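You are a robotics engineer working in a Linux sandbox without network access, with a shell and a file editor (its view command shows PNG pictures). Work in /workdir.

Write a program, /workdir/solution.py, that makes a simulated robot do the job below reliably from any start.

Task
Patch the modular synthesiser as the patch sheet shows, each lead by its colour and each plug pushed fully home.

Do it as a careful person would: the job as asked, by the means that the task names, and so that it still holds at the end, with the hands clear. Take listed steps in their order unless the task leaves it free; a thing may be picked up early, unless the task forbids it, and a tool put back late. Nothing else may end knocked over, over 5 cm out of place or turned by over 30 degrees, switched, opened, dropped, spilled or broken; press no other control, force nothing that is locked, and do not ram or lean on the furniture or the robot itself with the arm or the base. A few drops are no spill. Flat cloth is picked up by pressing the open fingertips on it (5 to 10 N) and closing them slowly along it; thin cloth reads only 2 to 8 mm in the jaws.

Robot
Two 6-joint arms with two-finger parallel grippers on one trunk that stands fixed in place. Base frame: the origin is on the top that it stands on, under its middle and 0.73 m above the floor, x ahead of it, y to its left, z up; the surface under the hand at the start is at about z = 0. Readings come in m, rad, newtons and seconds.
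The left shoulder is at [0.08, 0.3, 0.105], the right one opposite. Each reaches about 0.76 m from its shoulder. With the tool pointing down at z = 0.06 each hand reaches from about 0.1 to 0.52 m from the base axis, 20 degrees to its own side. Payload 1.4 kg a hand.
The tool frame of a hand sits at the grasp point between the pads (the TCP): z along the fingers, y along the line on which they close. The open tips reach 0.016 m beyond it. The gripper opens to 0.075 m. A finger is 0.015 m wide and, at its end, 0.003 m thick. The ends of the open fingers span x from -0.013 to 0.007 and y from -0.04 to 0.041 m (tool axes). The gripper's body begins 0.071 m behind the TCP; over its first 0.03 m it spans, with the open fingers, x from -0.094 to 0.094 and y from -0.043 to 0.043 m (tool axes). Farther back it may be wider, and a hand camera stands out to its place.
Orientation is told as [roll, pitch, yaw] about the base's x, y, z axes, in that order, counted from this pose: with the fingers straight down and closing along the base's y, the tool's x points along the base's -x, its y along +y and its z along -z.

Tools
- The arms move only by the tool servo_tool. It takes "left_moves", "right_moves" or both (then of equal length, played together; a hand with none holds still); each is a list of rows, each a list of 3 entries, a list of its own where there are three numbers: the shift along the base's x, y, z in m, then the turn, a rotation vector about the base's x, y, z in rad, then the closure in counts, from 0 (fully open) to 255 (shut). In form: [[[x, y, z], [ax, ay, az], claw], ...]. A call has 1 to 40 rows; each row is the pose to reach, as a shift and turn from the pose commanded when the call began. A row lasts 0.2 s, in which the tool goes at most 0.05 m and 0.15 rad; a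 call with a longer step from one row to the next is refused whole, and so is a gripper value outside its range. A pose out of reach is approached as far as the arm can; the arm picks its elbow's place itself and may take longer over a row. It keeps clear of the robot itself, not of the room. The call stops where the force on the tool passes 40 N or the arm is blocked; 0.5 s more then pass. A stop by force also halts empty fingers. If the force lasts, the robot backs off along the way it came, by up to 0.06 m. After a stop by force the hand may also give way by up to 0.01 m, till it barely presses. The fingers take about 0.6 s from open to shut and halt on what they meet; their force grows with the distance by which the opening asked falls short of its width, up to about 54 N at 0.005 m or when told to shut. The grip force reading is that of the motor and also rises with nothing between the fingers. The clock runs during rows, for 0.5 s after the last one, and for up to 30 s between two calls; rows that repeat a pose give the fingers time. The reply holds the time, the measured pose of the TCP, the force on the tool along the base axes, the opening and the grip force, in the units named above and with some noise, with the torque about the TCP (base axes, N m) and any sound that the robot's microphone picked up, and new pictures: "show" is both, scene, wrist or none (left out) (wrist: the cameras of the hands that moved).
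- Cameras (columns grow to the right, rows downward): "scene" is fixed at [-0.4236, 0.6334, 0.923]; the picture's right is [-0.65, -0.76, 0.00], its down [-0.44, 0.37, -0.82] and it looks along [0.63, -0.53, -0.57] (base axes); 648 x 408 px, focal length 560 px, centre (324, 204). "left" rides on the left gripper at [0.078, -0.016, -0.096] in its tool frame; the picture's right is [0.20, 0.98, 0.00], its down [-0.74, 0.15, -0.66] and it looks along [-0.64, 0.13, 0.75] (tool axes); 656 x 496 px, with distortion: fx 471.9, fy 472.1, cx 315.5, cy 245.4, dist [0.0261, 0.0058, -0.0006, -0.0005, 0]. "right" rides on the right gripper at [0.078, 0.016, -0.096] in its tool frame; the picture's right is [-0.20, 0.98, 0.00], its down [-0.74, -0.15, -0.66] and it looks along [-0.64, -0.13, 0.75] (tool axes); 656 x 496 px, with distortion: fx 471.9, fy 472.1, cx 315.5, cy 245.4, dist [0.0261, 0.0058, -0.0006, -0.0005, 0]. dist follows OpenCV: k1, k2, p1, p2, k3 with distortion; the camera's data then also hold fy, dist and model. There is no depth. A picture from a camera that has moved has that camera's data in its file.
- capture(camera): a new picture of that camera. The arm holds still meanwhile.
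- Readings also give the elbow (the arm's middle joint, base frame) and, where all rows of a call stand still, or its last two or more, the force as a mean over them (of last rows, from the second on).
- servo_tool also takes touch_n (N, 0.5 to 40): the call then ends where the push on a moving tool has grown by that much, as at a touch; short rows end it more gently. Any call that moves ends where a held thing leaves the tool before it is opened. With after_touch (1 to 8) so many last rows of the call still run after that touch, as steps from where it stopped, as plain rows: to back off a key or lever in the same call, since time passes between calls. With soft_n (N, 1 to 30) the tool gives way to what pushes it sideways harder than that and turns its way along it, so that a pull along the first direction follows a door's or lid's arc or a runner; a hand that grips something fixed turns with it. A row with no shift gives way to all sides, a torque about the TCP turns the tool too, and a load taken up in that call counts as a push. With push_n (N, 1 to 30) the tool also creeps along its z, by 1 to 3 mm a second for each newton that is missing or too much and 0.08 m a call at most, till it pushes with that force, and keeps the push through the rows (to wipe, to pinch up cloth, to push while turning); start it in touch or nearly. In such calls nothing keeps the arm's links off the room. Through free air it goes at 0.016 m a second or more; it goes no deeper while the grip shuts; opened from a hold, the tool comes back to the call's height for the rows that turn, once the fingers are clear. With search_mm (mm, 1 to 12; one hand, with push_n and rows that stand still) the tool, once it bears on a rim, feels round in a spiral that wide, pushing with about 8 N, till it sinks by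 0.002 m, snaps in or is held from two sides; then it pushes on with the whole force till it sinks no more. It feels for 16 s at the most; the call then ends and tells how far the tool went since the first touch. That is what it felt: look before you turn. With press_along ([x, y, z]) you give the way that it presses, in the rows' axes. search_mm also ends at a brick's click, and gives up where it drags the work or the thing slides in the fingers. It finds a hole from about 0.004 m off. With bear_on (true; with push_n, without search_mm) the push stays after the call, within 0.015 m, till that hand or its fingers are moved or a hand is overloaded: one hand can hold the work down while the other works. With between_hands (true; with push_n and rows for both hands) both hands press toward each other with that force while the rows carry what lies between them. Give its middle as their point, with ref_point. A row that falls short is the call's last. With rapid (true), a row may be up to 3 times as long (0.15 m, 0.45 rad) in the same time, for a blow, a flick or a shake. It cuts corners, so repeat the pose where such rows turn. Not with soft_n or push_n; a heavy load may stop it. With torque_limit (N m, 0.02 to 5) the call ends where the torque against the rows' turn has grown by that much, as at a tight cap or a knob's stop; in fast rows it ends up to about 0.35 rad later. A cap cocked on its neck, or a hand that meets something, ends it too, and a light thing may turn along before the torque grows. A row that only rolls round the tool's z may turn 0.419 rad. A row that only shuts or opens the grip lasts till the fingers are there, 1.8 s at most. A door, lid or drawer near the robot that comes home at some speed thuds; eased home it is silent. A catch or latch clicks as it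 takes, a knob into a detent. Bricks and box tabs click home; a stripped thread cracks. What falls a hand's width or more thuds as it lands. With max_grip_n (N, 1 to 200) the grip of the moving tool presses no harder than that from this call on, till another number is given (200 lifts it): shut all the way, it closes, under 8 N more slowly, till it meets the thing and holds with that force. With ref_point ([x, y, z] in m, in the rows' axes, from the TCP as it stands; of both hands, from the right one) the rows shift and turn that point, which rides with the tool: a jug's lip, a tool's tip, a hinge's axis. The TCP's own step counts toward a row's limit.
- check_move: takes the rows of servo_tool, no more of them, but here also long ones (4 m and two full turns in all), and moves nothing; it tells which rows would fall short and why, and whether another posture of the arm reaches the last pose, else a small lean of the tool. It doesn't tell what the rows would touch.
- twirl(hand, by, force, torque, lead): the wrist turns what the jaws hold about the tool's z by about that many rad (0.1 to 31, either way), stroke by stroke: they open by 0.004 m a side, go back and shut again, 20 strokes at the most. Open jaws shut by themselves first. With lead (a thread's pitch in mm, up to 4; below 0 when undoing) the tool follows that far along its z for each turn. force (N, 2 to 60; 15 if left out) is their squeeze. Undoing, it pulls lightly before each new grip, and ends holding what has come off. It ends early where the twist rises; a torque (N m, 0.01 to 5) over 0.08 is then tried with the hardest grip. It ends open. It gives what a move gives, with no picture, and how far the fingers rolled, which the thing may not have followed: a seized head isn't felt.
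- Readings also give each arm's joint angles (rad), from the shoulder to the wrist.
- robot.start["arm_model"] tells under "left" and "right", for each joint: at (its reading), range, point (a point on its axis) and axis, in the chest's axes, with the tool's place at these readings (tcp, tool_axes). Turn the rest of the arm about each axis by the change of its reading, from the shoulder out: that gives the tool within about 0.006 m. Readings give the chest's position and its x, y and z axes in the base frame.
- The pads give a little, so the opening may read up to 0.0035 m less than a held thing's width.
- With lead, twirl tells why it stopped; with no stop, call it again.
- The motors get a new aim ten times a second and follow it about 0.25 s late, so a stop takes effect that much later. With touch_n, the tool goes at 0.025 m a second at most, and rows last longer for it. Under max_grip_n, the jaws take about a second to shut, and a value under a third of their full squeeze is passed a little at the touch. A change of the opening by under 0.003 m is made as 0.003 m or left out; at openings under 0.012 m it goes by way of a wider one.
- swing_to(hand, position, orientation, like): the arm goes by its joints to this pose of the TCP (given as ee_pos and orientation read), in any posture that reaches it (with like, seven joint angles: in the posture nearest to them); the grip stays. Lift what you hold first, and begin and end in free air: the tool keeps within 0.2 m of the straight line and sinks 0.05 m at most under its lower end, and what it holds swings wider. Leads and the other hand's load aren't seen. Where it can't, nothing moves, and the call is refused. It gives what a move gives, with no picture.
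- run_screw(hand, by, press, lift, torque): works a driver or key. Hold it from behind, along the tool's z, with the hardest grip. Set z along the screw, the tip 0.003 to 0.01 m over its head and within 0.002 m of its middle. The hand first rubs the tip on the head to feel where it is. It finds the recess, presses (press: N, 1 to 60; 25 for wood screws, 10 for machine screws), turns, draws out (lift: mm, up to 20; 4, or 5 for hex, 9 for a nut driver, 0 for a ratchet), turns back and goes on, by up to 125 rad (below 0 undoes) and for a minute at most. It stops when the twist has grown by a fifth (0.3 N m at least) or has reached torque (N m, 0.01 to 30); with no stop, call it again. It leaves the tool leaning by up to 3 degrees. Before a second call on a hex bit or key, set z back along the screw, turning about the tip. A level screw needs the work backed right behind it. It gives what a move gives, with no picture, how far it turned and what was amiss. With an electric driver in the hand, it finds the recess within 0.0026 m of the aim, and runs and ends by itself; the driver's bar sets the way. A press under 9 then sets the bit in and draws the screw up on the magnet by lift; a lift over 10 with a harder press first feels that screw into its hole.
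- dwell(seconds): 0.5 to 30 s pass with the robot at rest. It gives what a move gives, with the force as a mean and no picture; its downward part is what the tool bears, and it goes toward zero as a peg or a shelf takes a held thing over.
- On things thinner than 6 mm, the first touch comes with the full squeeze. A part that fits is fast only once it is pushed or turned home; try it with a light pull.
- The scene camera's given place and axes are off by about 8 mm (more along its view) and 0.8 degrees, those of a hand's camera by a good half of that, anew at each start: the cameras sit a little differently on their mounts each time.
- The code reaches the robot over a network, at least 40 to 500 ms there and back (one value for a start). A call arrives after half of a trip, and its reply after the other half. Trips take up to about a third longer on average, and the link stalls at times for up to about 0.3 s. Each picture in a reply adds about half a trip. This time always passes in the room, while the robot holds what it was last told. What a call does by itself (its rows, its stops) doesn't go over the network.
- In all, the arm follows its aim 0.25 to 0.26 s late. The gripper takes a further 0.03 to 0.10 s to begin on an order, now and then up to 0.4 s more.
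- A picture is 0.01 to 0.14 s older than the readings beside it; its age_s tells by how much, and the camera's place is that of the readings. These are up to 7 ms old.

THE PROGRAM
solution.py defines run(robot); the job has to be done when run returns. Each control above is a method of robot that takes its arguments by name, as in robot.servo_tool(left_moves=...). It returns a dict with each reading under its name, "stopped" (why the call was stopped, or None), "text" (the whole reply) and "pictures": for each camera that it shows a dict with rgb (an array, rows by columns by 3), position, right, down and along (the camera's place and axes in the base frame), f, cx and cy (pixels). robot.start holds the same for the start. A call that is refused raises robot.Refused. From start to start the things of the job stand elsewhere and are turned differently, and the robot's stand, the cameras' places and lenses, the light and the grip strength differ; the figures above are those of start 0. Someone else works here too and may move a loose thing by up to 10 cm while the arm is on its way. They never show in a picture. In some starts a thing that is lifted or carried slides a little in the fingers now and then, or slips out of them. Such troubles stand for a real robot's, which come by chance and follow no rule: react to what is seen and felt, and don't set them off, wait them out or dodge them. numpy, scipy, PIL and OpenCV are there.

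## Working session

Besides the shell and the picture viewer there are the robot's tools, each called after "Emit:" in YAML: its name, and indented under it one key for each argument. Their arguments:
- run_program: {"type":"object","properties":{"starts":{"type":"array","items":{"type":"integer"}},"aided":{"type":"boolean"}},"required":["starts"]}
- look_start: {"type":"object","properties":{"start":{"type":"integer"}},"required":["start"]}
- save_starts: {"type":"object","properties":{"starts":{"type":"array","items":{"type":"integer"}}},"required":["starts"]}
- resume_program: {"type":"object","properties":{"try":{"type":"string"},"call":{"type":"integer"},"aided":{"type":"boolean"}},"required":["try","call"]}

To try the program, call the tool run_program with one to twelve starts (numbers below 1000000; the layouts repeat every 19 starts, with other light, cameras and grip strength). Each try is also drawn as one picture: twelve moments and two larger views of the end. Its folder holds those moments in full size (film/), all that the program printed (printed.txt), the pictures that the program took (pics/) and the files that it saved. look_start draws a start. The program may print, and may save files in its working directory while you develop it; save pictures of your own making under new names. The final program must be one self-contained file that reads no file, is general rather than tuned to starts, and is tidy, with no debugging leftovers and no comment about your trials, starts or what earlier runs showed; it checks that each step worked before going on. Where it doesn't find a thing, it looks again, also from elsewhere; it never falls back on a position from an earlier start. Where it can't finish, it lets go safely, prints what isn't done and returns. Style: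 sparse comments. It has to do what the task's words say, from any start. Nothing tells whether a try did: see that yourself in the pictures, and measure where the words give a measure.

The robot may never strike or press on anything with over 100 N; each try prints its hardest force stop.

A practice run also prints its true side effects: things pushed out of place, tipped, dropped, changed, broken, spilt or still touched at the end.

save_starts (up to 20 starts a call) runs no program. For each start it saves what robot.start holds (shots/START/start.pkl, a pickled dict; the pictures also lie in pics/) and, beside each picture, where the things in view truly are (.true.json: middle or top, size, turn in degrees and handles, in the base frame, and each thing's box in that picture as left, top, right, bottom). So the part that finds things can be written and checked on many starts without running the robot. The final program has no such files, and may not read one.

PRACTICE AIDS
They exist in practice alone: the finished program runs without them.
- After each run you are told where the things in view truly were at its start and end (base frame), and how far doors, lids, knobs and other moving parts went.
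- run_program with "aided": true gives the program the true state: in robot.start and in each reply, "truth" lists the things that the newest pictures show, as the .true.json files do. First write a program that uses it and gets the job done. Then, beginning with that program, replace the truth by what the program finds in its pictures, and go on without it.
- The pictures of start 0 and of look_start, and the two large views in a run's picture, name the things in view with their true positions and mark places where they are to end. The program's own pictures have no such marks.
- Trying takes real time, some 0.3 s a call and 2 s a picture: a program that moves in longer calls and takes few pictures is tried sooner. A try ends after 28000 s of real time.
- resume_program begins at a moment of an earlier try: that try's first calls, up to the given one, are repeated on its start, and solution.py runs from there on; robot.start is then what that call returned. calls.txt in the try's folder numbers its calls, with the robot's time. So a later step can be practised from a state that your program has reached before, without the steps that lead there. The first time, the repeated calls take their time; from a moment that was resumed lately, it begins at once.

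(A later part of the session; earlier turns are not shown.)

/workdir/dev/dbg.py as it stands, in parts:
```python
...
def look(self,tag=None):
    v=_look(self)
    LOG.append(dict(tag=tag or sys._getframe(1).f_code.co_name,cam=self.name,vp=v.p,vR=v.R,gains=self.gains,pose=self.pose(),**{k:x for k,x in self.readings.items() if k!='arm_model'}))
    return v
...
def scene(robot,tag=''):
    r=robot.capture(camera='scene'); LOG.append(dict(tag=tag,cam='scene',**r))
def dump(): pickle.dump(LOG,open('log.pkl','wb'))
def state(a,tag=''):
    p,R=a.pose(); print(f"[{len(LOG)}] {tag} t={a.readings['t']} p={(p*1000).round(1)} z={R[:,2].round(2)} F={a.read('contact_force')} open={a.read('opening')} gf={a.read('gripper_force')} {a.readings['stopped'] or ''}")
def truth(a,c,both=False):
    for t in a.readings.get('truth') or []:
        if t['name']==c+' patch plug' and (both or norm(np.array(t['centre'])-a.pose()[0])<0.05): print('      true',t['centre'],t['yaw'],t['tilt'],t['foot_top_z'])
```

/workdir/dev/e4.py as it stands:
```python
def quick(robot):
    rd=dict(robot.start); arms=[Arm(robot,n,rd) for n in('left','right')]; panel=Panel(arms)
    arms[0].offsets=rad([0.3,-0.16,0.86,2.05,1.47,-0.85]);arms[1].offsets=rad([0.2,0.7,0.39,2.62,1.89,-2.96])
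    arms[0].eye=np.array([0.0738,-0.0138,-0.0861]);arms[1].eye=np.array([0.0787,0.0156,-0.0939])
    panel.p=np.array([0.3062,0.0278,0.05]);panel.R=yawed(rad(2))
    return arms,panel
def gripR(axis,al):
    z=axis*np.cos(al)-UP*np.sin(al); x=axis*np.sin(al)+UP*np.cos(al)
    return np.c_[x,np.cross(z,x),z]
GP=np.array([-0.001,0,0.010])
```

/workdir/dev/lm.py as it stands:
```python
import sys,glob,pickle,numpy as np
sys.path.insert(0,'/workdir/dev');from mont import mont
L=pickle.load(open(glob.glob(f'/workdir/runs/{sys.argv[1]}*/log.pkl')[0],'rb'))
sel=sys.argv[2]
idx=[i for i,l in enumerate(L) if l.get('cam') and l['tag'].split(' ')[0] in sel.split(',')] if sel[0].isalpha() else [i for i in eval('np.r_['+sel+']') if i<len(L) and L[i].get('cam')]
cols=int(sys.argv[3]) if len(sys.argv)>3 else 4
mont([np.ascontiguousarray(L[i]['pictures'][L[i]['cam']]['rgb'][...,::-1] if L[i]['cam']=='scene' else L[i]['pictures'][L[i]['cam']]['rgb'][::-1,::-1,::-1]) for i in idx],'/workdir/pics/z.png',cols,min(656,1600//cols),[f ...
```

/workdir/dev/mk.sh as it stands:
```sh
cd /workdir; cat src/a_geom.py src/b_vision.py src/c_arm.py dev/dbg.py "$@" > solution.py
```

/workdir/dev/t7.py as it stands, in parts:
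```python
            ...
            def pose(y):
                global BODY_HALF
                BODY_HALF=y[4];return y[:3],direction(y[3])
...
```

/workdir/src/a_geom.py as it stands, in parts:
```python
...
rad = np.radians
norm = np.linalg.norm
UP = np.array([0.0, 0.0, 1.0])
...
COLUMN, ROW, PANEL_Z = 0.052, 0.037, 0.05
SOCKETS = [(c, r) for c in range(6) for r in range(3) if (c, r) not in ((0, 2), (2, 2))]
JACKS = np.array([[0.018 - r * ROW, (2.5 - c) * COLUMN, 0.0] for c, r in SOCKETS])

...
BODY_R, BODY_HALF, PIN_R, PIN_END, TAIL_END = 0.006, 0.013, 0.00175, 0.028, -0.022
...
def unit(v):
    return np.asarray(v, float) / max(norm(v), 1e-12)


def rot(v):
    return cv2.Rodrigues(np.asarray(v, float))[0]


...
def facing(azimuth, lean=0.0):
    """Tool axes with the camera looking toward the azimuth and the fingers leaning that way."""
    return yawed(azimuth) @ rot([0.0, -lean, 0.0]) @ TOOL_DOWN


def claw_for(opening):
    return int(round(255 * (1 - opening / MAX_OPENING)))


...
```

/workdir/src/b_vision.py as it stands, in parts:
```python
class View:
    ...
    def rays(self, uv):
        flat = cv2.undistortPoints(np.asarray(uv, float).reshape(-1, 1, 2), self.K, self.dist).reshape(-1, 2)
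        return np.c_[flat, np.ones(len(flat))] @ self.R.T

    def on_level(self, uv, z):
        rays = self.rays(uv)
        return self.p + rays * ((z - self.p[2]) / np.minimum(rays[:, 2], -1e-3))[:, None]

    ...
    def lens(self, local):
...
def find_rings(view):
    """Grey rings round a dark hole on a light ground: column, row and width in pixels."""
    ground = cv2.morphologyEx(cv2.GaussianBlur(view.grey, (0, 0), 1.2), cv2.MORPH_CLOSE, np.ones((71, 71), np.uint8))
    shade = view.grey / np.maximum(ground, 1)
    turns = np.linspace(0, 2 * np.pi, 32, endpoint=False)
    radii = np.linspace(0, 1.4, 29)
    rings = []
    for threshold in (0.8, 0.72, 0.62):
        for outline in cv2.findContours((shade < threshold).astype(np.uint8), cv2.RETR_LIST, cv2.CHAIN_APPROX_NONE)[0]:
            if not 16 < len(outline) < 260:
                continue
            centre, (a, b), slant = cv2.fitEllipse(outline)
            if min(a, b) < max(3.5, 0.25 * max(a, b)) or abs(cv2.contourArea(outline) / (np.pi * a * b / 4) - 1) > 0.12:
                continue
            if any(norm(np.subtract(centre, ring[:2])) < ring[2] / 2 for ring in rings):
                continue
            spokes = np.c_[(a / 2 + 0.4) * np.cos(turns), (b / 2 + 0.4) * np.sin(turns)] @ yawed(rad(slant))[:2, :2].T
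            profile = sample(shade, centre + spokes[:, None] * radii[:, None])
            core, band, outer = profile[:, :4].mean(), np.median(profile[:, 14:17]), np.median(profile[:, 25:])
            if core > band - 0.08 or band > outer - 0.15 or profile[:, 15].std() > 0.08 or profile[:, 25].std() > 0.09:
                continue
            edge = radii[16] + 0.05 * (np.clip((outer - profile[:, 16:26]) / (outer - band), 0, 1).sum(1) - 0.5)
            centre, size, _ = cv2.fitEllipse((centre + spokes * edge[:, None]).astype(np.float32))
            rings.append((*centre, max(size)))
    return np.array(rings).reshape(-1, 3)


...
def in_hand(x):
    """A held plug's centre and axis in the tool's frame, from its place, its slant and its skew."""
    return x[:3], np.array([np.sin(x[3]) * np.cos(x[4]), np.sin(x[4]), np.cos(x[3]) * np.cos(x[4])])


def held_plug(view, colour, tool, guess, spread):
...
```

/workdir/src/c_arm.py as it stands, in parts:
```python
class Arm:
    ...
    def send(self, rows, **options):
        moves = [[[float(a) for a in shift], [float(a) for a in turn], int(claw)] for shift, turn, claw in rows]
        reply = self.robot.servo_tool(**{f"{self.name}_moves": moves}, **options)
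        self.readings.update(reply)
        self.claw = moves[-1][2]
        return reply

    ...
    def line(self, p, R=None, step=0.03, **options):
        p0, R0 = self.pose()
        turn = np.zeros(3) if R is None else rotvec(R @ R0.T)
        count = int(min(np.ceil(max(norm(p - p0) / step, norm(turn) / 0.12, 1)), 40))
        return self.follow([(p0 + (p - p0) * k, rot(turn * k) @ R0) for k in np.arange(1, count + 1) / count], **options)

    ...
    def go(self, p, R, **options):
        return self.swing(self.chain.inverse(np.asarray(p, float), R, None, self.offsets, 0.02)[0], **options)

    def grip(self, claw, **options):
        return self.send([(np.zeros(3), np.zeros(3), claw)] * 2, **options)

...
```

View /workdir/pics/z.png

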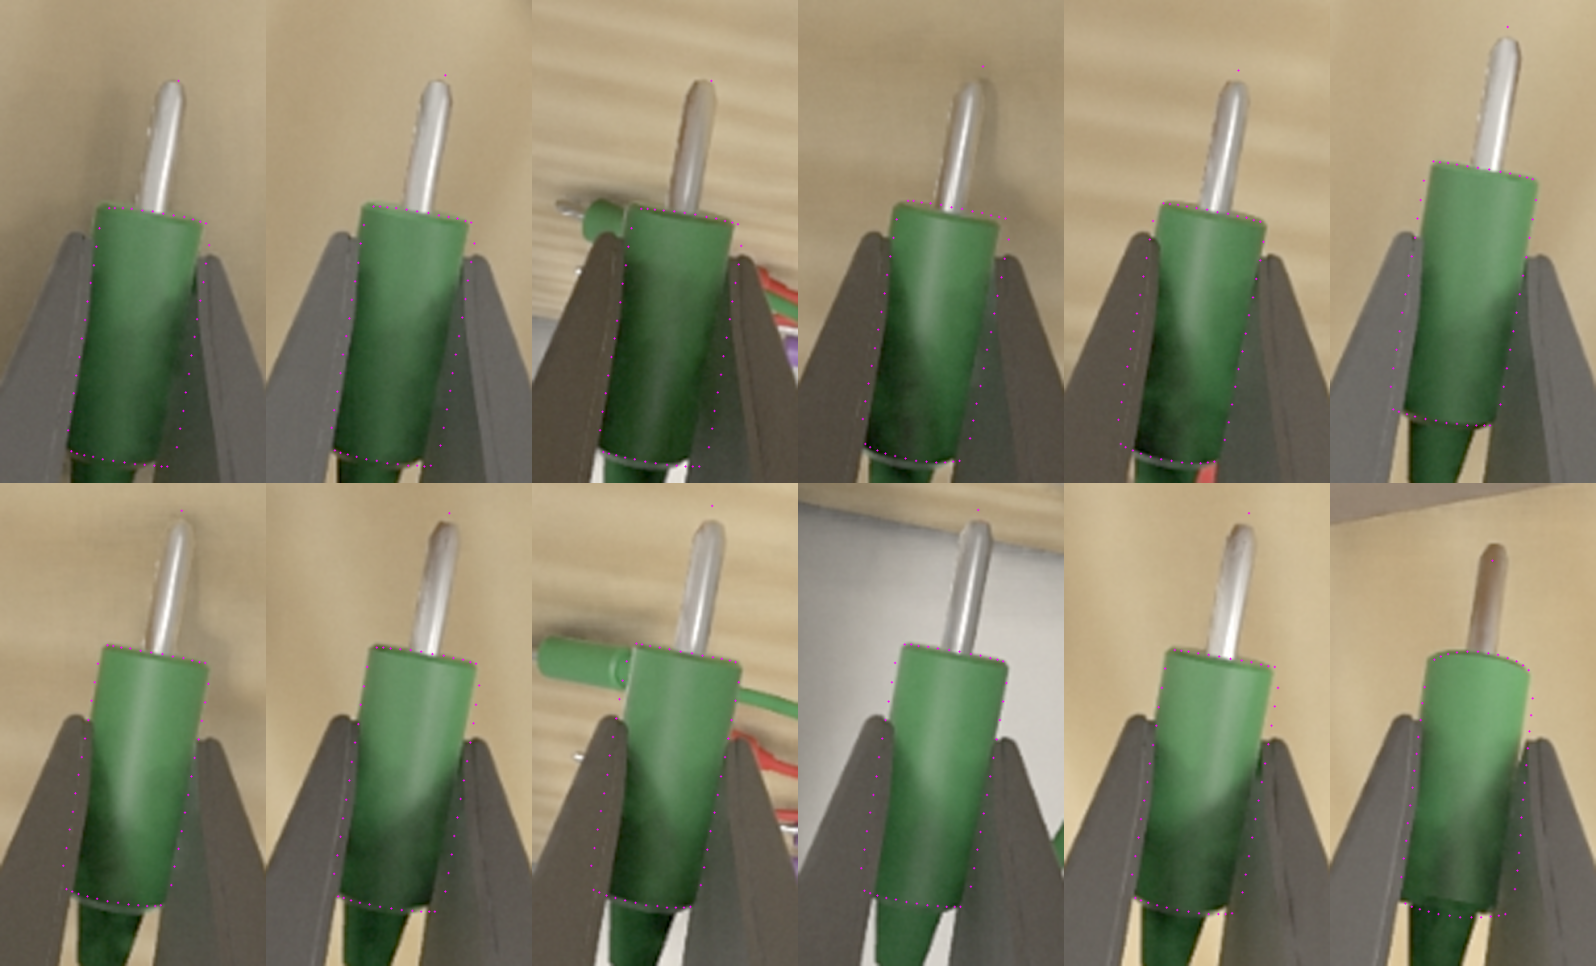

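```bash
cd /workdir; sed -i 's/\[\[0.018 - r \* ROW/[[0.024 - r * ROW/' src/a_geom.py; sed -i 's/0.3062,0.0278/0.3002,0.0278/' dev/e4.py
sed -i 's/max(3.5, 0.25 \* max(a, b))/max(3.5, 0.18 * max(a, b))/' src/b_vision.py
cat >> dev/e4.py <<'EOF'
def locate(panel,v):
    r=find_rings(v);W=JACKS@panel.R.T+panel.p
    if not len(r): return None
    G=v.on_level(r[:,:2],PANEL_Z);best=None
    for j in range(len(r)):
      for i in range(16):
        d=unit(v.rays(r[j,:2])[0]);sh=W[i]-(v.p+d*((W[i]-v.p)@d))
        if norm(sh)>0.012: continue
        x=np.r_[sh,0,0,0]
        for tol in(14,5,2):
            f=lambda x:v.lens((W-v.p-x[:3])@rot(x[3:])@v.R)
            D=norm(f(x)[:,None]-r[:,:2],axis=2);h=np.nonzero(D.min(1)<tol)[0];m=D.argmin(1)[h]
            s=least_squares(lambda x:np.r_[(f(x)[h]-r[m,:2]).ravel()/0.3,x[:3]/0.005,x[3:]/0.015],x);x=s.x
        sc=len(h)*10-s.cost
        if best is None or sc>best[0]: best=sc,x,len(h)
    x=best[1];print('   rings',len(r),best[2],(x[:3]*1000).round(1),np.degrees(x[3:]).round(1))
    Q=rot(x[3:]);return v.p+x[:3]-Q@v.p,Q
EOF
cat > dev/e5.py <<'EOF'
def run(robot):
  try:
    (a,b),panel=quick(robot)
    c=np.array([0.4139,0.2851,0.006]);ax=np.array([0.2455,-0.9694,0]);AL=rad(54);R=gripR(ax,AL);c=c-0.006*ax
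    a.go(c-R@GP+0.05*UP,R,claw=claw_for(0.03))
    a.line(c-R@GP+0.015*UP,R); a.line(c-R@GP-0.006*UP,R,step=0.004,touch_n=6)
    a.grip(255,max_grip_n=200); state(a,'grip');truth(a,'green')
    a.line(a.pose()[0]+0.12*UP)
    x,g=held_plug(a.look(),'green',a.pose(),np.array([0,0,0.014,AL,0]),np.array([0.004,0.0005,0.003,0.02,0.01]));print(x,g.sum(1))
    ce,axt=in_hand(x);tip=ce+PIN_END*axt
    b.go((0.27,-0.07,0.13),facing(rad(60),rad(12)))
    J=panel.p+panel.R@JACKS[SOCKETS.index((2,1))];R=facing(rad(-30),AL)
    a.go(J+0.09*UP-R@tip,R)
    for trial,off in enumerate(((0,0,0),(0.0025,0,0))):
        sh=np.zeros(3)
        for h in(0.025,0.008,0.004):
            a.line(J+off+h*UP-R@tip-sh,R);t,Q=locate(panel,a.look());p,Ra=a.pose();T=p+Ra@tip;sh=t+Q@T-T;print('tip-J',(T+sh-J)*1000);truth(a,'green')
        b.look()
        r=a.send([(np.zeros(3),np.zeros(3),255)]*3,push_n=20,search_mm=4,press_along=[0,0,-1]);state(a,'search');print([l for l in r['text'].split('\n') if not l.startswith(('left_','right_','chest','head'))]);a.look();b.look();truth(a,'green')
        if trial==0: a.line(a.pose()[0]+0.045*UP,step=0.006);state(a,'out');a.look();truth(a,'green')
    a.grip(claw_for(0.024));state(a,'open');a.look();truth(a,'green')
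    p,R=a.pose();a.line(p-0.06*R[:,2]);a.go((0.2,0.1,0.17),facing(rad(-30),rad(8)));a.look();b.look();scene(robot);truth(a,'green',1)
  finally: dump()
EOF
sh dev/mk.sh dev/e4.py dev/e5.py
```

```text
(no output)
```

Emit:
run_program:
  starts: [9]
  aided: true

```text
start 9: the program ran to its end; ended at 65 s after 37 calls; force stops 0; side effects: none; picture: runs/008_start9/film.png
truly, at the start (base frame, m): red patch lead middle [0.552, 0.393, 0.003]; red patch plug middle [0.518, 0.302, 0.006], turned 159.0 degrees; red patch plug middle [0.557, 0.287, 0.006], turned 159.0 degrees; yellow patch lead middle [0.597, -0.347, 0.003]; yellow patch plug middle [0.603, -0.245, 0.006], turned 165.0 degrees; yellow patch plug middle [0.644, -0.256, 0.006], turned 165.0 degrees; blue patch lead middle [0.524, -0.392, 0.003]; blue patch plug middle [0.502, -0.292, 0.006], turned -179.0 degrees; blue patch plug middle [0.544, -0.292, 0.006], turned -179.0 degrees; green patch lead middle [0.424, 0.384, 0.003]; green patch plug middle [0.429, 0.282, 0.006], turned -166.0 degrees; green patch plug middle [0.469, 0.292, 0.006], turned -166.0 degrees; orange patch lead middle [0.418, -0.353, 0.003]; orange patch plug middle [0.426, -0.251, 0.006], turned 164.0 degrees; orange patch plug middle [0.466, -0.262, 0.006], turned 164.0 degrees; purple patch lead middle [0.6, 0.46, 0.003]
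truly, at the end (base frame, m): red patch lead middle [0.552, 0.393, 0.003]; red patch plug middle [0.518, 0.302, 0.006], turned 159.0 degrees; red patch plug middle [0.557, 0.287, 0.006], turned 159.0 degrees; blue patch lead middle [0.524, -0.392, 0.003]; blue patch plug middle [0.502, -0.292, 0.006], turned -179.0 degrees; blue patch plug middle [0.544, -0.292, 0.006], turned -179.0 degrees; green patch lead middle [0.346, 0.124, 0.07]; green patch plug middle [0.318, 0.027, 0.058], turned 124.0 degrees; green patch plug middle [0.443, 0.173, 0.016], turned -54.0 degrees; orange patch lead middle [0.418, -0.353, 0.003]; orange patch plug middle [0.426, -0.251, 0.006], turned 164.0 degrees; orange patch plug middle [0.466, -0.262, 0.006], turned 164.0 degrees; purple patch lead middle [0.6, 0.46, 0.003]; purple patch plug middle [0.578, 0.36, 0.006], turned 179.0 degrees; modular synthesiser middle [0.312, 0.029, 0.036], turned -88.0 degrees; brown work board middle [0.312, 0.029, 0.004], turned -88.0 degrees
[0] grip t=8.6 p=[413.2 296.2  16.3] z=[ 0.16 -0.58 -0.8 ] F=[-1.8  0.1  4.4] open=0.0106 gf=52.3 
      true [0.43, 0.282, 0.007] -165.0 90 [0.001, 0.013]
[0.0013 0.0003 0.0169 0.9419 0.0061] [11  5 11  0]
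   rings 8 4 [ 0.5  2.  -2.6] [-0.1  0.2 -0.7]
tip-J [-0.37   -1.2968 27.1326]
      true [0.294, 0.054, 0.105] 60.0 2 [0.08, 0.13]
   rings 8 2 [ -1.3  -6.2 -10.5] [-0.1  0.3  2.6]
tip-J [ 1.9256 -1.3848 -2.1848]
      true [0.295, 0.054, 0.084] 60.0 1 [0.059, 0.109]
   rings 9 2 [-0.8 -0.2 -2.4] [ 0.2  0.2 -0.1]
tip-J [-2.1827  2.61    6.086 ]
      true [0.293, 0.057, 0.084] 60.0 1 [0.059, 0.109]
[5] search t=30.4 p=[275.8  58.7  79.8] z=[ 0.75 -0.39 -0.54] F=[-1.3  2.7  2.6] open=0.0106 gf=51.7 stopped in row 3 (left hand): it sank and bears again, or is held from two sides; the commanded pose is now the measured one
['t: 30.4', "left joints allow a turn about the tool's z of: [2.443, -1.745]", 'the left tool went since the first touch: [0.0, -0.0012, -0.0069]', 'stopped in row 3 (left hand): it sank and bears again, or is held from two sides; the commanded pose is now the measured one']
      true [0.295, 0.054, 0.067] 61.0 2 [0.042, 0.092]
[7] out t=33.5 p=[274.4  60.9 113. ] z=[ 0.74 -0.38 -0.56] F=[ 0.9 -0.2 -3. ] open=0.0106 gf=52.2 
      true [0.293, 0.057, 0.099] 61.0 2 [0.074, 0.124]
   rings 7 4 [-1.4  1.  -2. ] [ 0.   0.2 -0.7]
tip-J [-1.0238 -2.4907 27.2614]
      true [0.293, 0.053, 0.105] 60.0 2 [0.08, 0.13]
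   rings 10 6 [-1.3  1.2 -2.7] [-0.   0.  -0.9]
tip-J [ 4.4872 -1.7317 14.4379]
      true [0.299, 0.053, 0.093] 59.0 3 [0.067, 0.118]
   rings 6 2 [-0.4  2.1 -2.3] [ 0.   0.1 -0.7]
tip-J [2.5131 2.2686 2.4014]
      true [0.298, 0.056, 0.08] 60.0 3 [0.055, 0.106]
[12] search t=57.5 p=[283.9  55.   79.5] z=[ 0.77 -0.52 -0.37] F=[-2.7  2.7  9.7] open=0.0106 gf=52.1 
['t: 57.5', "left joints allow a turn about the tool's z of: [2.443, -1.745]", 'the left tool went since the first touch: [0.0027, -0.0008, -0.0036]']
      true [0.308, 0.046, 0.076] 59.0 15 [0.05, 0.102]
[14] open t=59.8 p=[281.6  65.8  63.9] z=[ 0.77 -0.48 -0.42] F=[-2.2  1.2  7.2] open=0.0243 gf=0.0 
      true [0.318, 0.027, 0.058] 124.0 90 [0.05, 0.067]
      true [0.443, 0.173, 0.016] -54.0 53 [-0.005, 0.037]
```

```bash
cd /workdir; head -c 1700 runs/008*/printed.txt; python3 dev/lm.py 008 0:30
```

```text
[0] grip t=8.6 p=[413.2 296.2  16.3] z=[ 0.16 -0.58 -0.8 ] F=[-1.8  0.1  4.4] open=0.0106 gf=52.3 
      true [0.43, 0.282, 0.007] -165.0 90 [0.001, 0.013]
[0.0013 0.0003 0.0169 0.9419 0.0061] [11  5 11  0]
   rings 8 4 [ 0.5  2.  -2.6] [-0.1  0.2 -0.7]
tip-J [-0.37   -1.2968 27.1326]
      true [0.294, 0.054, 0.105] 60.0 2 [0.08, 0.13]
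   rings 8 2 [ -1.3  -6.2 -10.5] [-0.1  0.3  2.6]
tip-J [ 1.9256 -1.3848 -2.1848]
      true [0.295, 0.054, 0.084] 60.0 1 [0.059, 0.109]
   rings 9 2 [-0.8 -0.2 -2.4] [ 0.2  0.2 -0.1]
tip-J [-2.1827  2.61    6.086 ]
      true [0.293, 0.057, 0.084] 60.0 1 [0.059, 0.109]
[5] search t=30.4 p=[275.8  58.7  79.8] z=[ 0.75 -0.39 -0.54] F=[-1.3  2.7  2.6] open=0.0106 gf=51.7 stopped in row 3 (left hand): it sank and bears again, or is held from two sides; the commanded pose is now the measured one
['t: 30.4', "left joints allow a turn about the tool's z of: [2.443, -1.745]", 'the left tool went since the first touch: [0.0, -0.0012, -0.0069]', 'stopped in row 3 (left hand): it sank and bears again, or is held from two sides; the commanded pose is now the measured one']
      true [0.295, 0.054, 0.067] 61.0 2 [0.042, 0.092]
[7] out t=33.5 p=[274.4  60.9 113. ] z=[ 0.74 -0.38 -0.56] F=[ 0.9 -0.2 -3. ] open=0.0106 gf=52.2 
      true [0.293, 0.057, 0.099] 61.0 2 [0.074, 0.124]
   rings 7 4 [-1.4  1.  -2. ] [ 0.   0.2 -0.7]
tip-J [-1.0238 -2.4907 27.2614]
      true [0.293, 0.053, 0.105] 60.0 2 [0.08, 0.13]
   rings 10 6 [-1.3  1.2 -2.7] [-0.   0.  -0.9]
tip-J [ 4.4872 -1.7317 14.4379]
      true [0.299, 0.053, 0.093] 59.0 3 [0.067, 0.118]
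   rings 6 2 [-0.4  2.1 -2.3] [ 0.   0.1 -0.7]
tip-J [2.5131 2.2686 2.4014]
      true [0.298, 0.056, 0.08] 60.0
```

View /workdir/pics/z.png

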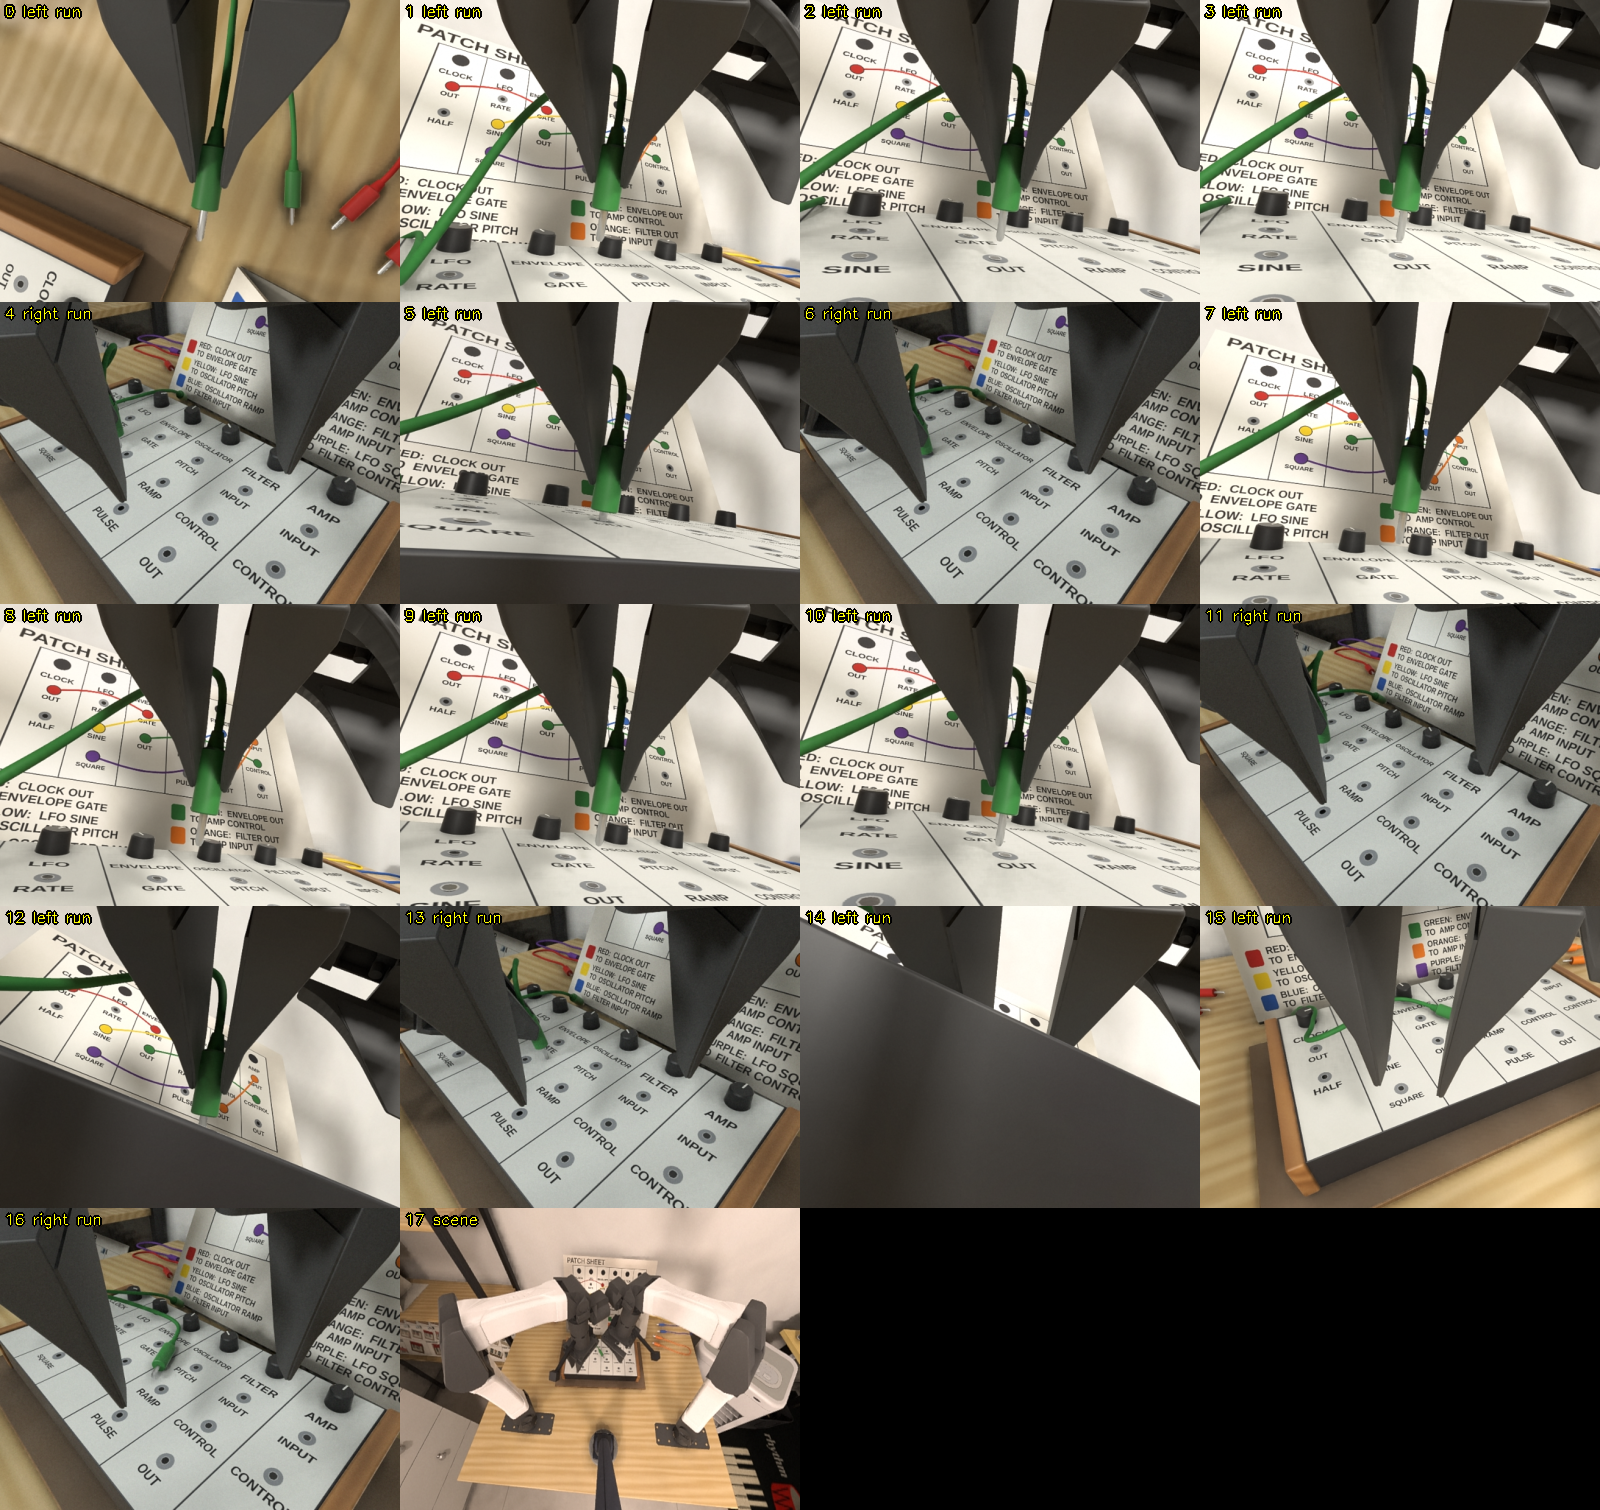

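```bash
cd /workdir; ls; ls src dev runs; wc -l src/* dev/*; cat src/a_geom.py
```

```text
dev
pics
runs
shots
solution.py
src
start0
dev:
base.py
dbg.py
e1.py
e2.py
e3.py
e4.py
e5.py
kin0.py
ld.py
lm.py
mk.sh
mont.py
t1.py
t2.py
t3.py
t4.py
t5.py
t6.py
t7.py
t8.py
vis0.py

runs:
002_start1
003_start9
004_start0
004_start10
004_start5
004_start9
005_start9
006_start9
007_start9
008_start9

src:
a_geom.py
b_vision.py
c_arm.py
  103 src/a_geom.py
  268 src/b_vision.py
  145 src/c_arm.py
   76 dev/base.py
   18 dev/dbg.py
   18 dev/e1.py
   40 dev/e2.py
   38 dev/e3.py
   27 dev/e4.py
   23 dev/e5.py
   50 dev/kin0.py
    9 dev/ld.py
    7 dev/lm.py
    1 dev/mk.sh
   16 dev/mont.py
   15 dev/t1.py
   39 dev/t2.py
   35 dev/t3.py
   21 dev/t4.py
   12 dev/t5.py
   31 dev/t6.py
   35 dev/t7.py
   11 dev/t8.py
   62 dev/vis0.py
 1100 total
"""Patch a modular synthesiser as its patch sheet shows."""
import cv2
import numpy as np
from scipy.optimize import least_squares
from scipy.spatial.transform import Rotation

rad = np.radians
norm = np.linalg.norm
UP = np.array([0.0, 0.0, 1.0])
TOOL_DOWN = np.diag([-1.0, 1.0, -1.0])
JOINTS = [0, 1, 3, 4, 5, 6]
MAX_OPENING = 0.075
TIP = np.array([0.005, 0.0015, 0.016])

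# The panel's frame: x toward the knobs, y to the left, origin in the middle of its face.
COLUMN, ROW, PANEL_Z = 0.052, 0.037, 0.05
SOCKETS = [(c, r) for c in range(6) for r in range(3) if (c, r) not in ((0, 2), (2, 2))]
JACKS = np.array([[0.024 - r * ROW, (2.5 - c) * COLUMN, 0.0] for c, r in SOCKETS])

# A plug, measured from the middle of its body toward its pin.
BODY_R, BODY_HALF, PIN_R, PIN_END, TAIL_END = 0.006, 0.013, 0.00175, 0.028, -0.022

# Hue from, hue to (degrees) and least saturation.
COLOURS = {"red": (-15, 10, 0.45), "orange": (13, 28.5, 0.63), "yellow": (42, 60, 0.58),
           "green": (90, 160, 0.28), "blue": (200, 235, 0.38), "purple": (245, 300, 0.28)}


def unit(v):
    return np.asarray(v, float) / max(norm(v), 1e-12)


def rot(v):
    return cv2.Rodrigues(np.asarray(v, float))[0]


def rotvec(R):
    return Rotation.from_matrix(R).as_rotvec()


def yawed(angle):
    return rot([0.0, 0.0, angle])


def heading(v):
    return np.arctan2(v[1], v[0])


def level(v):
    return np.array([v[0], v[1], 0.0])


def angle_between(a, b):
    return np.arccos(np.clip(unit(a) @ unit(b), -1, 1))


def turn_onto(a, b):
    return rot(unit(np.cross(a, b)) * angle_between(a, b))


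def facing(azimuth, lean=0.0):
    """Tool axes with the camera looking toward the azimuth and the fingers leaning that way."""
    return yawed(azimuth) @ rot([0.0, -lean, 0.0]) @ TOOL_DOWN


def claw_for(opening):
    return int(round(255 * (1 - opening / MAX_OPENING)))


class Chain:
    """An arm's kinematics."""

    def __init__(self, model, chest):
        self.home = np.array(model["at"])[JOINTS]
        self.low, self.high = np.array(model["range"])[JOINTS].T
        self.points = np.array(model["point"])[JOINTS] + chest
        self.axes = np.array([unit(a) for a in np.array(model["axis"])[JOINTS]])
        self.tcp = np.array(model["tcp"]) + chest
        self.tool = Rotation.from_matrix(np.array(model["tool_axes"]).T).as_matrix()

    def forward(self, q):
        """The tool's place and axes, and each joint's point and axis."""
        R, t = np.eye(3), np.zeros(3)
        points, axes = np.empty((6, 3)), np.empty((6, 3))
        for i, (point, axis) in enumerate(zip(self.points, self.axes)):
            points[i], axes[i] = R @ point + t, R @ axis
            R = R @ rot(axis * (q[i] - self.home[i]))
            t = points[i] - R @ point
        return R @ self.tcp + t, R @ self.tool, points, axes

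    def inverse(self, p, R, q=None, shift=0.0, margin=0.0):
        """Joint angles nearest to the pose, and by how much they miss it."""
        q = (self.home if q is None else q).copy()
        miss = np.inf
        for _ in range(60):
            at, axes_at, points, axes = self.forward(q)
            error = np.r_[p - at, 0.2 * rotvec(R @ axes_at.T)]
            before, miss = miss, norm(error)
            if miss < 2e-5 or abs(before - miss) < 2e-3 * miss:
                break
            J = np.vstack([np.cross(axes, at - points).T, 0.2 * axes.T])
            step = np.linalg.solve(J.T @ J + 1e-4 * np.eye(6), J.T @ error)
            q = np.clip(q + step * min(1, 0.5 / abs(step).max()), self.low + shift + margin, self.high + shift - margin)
        return q, miss
```

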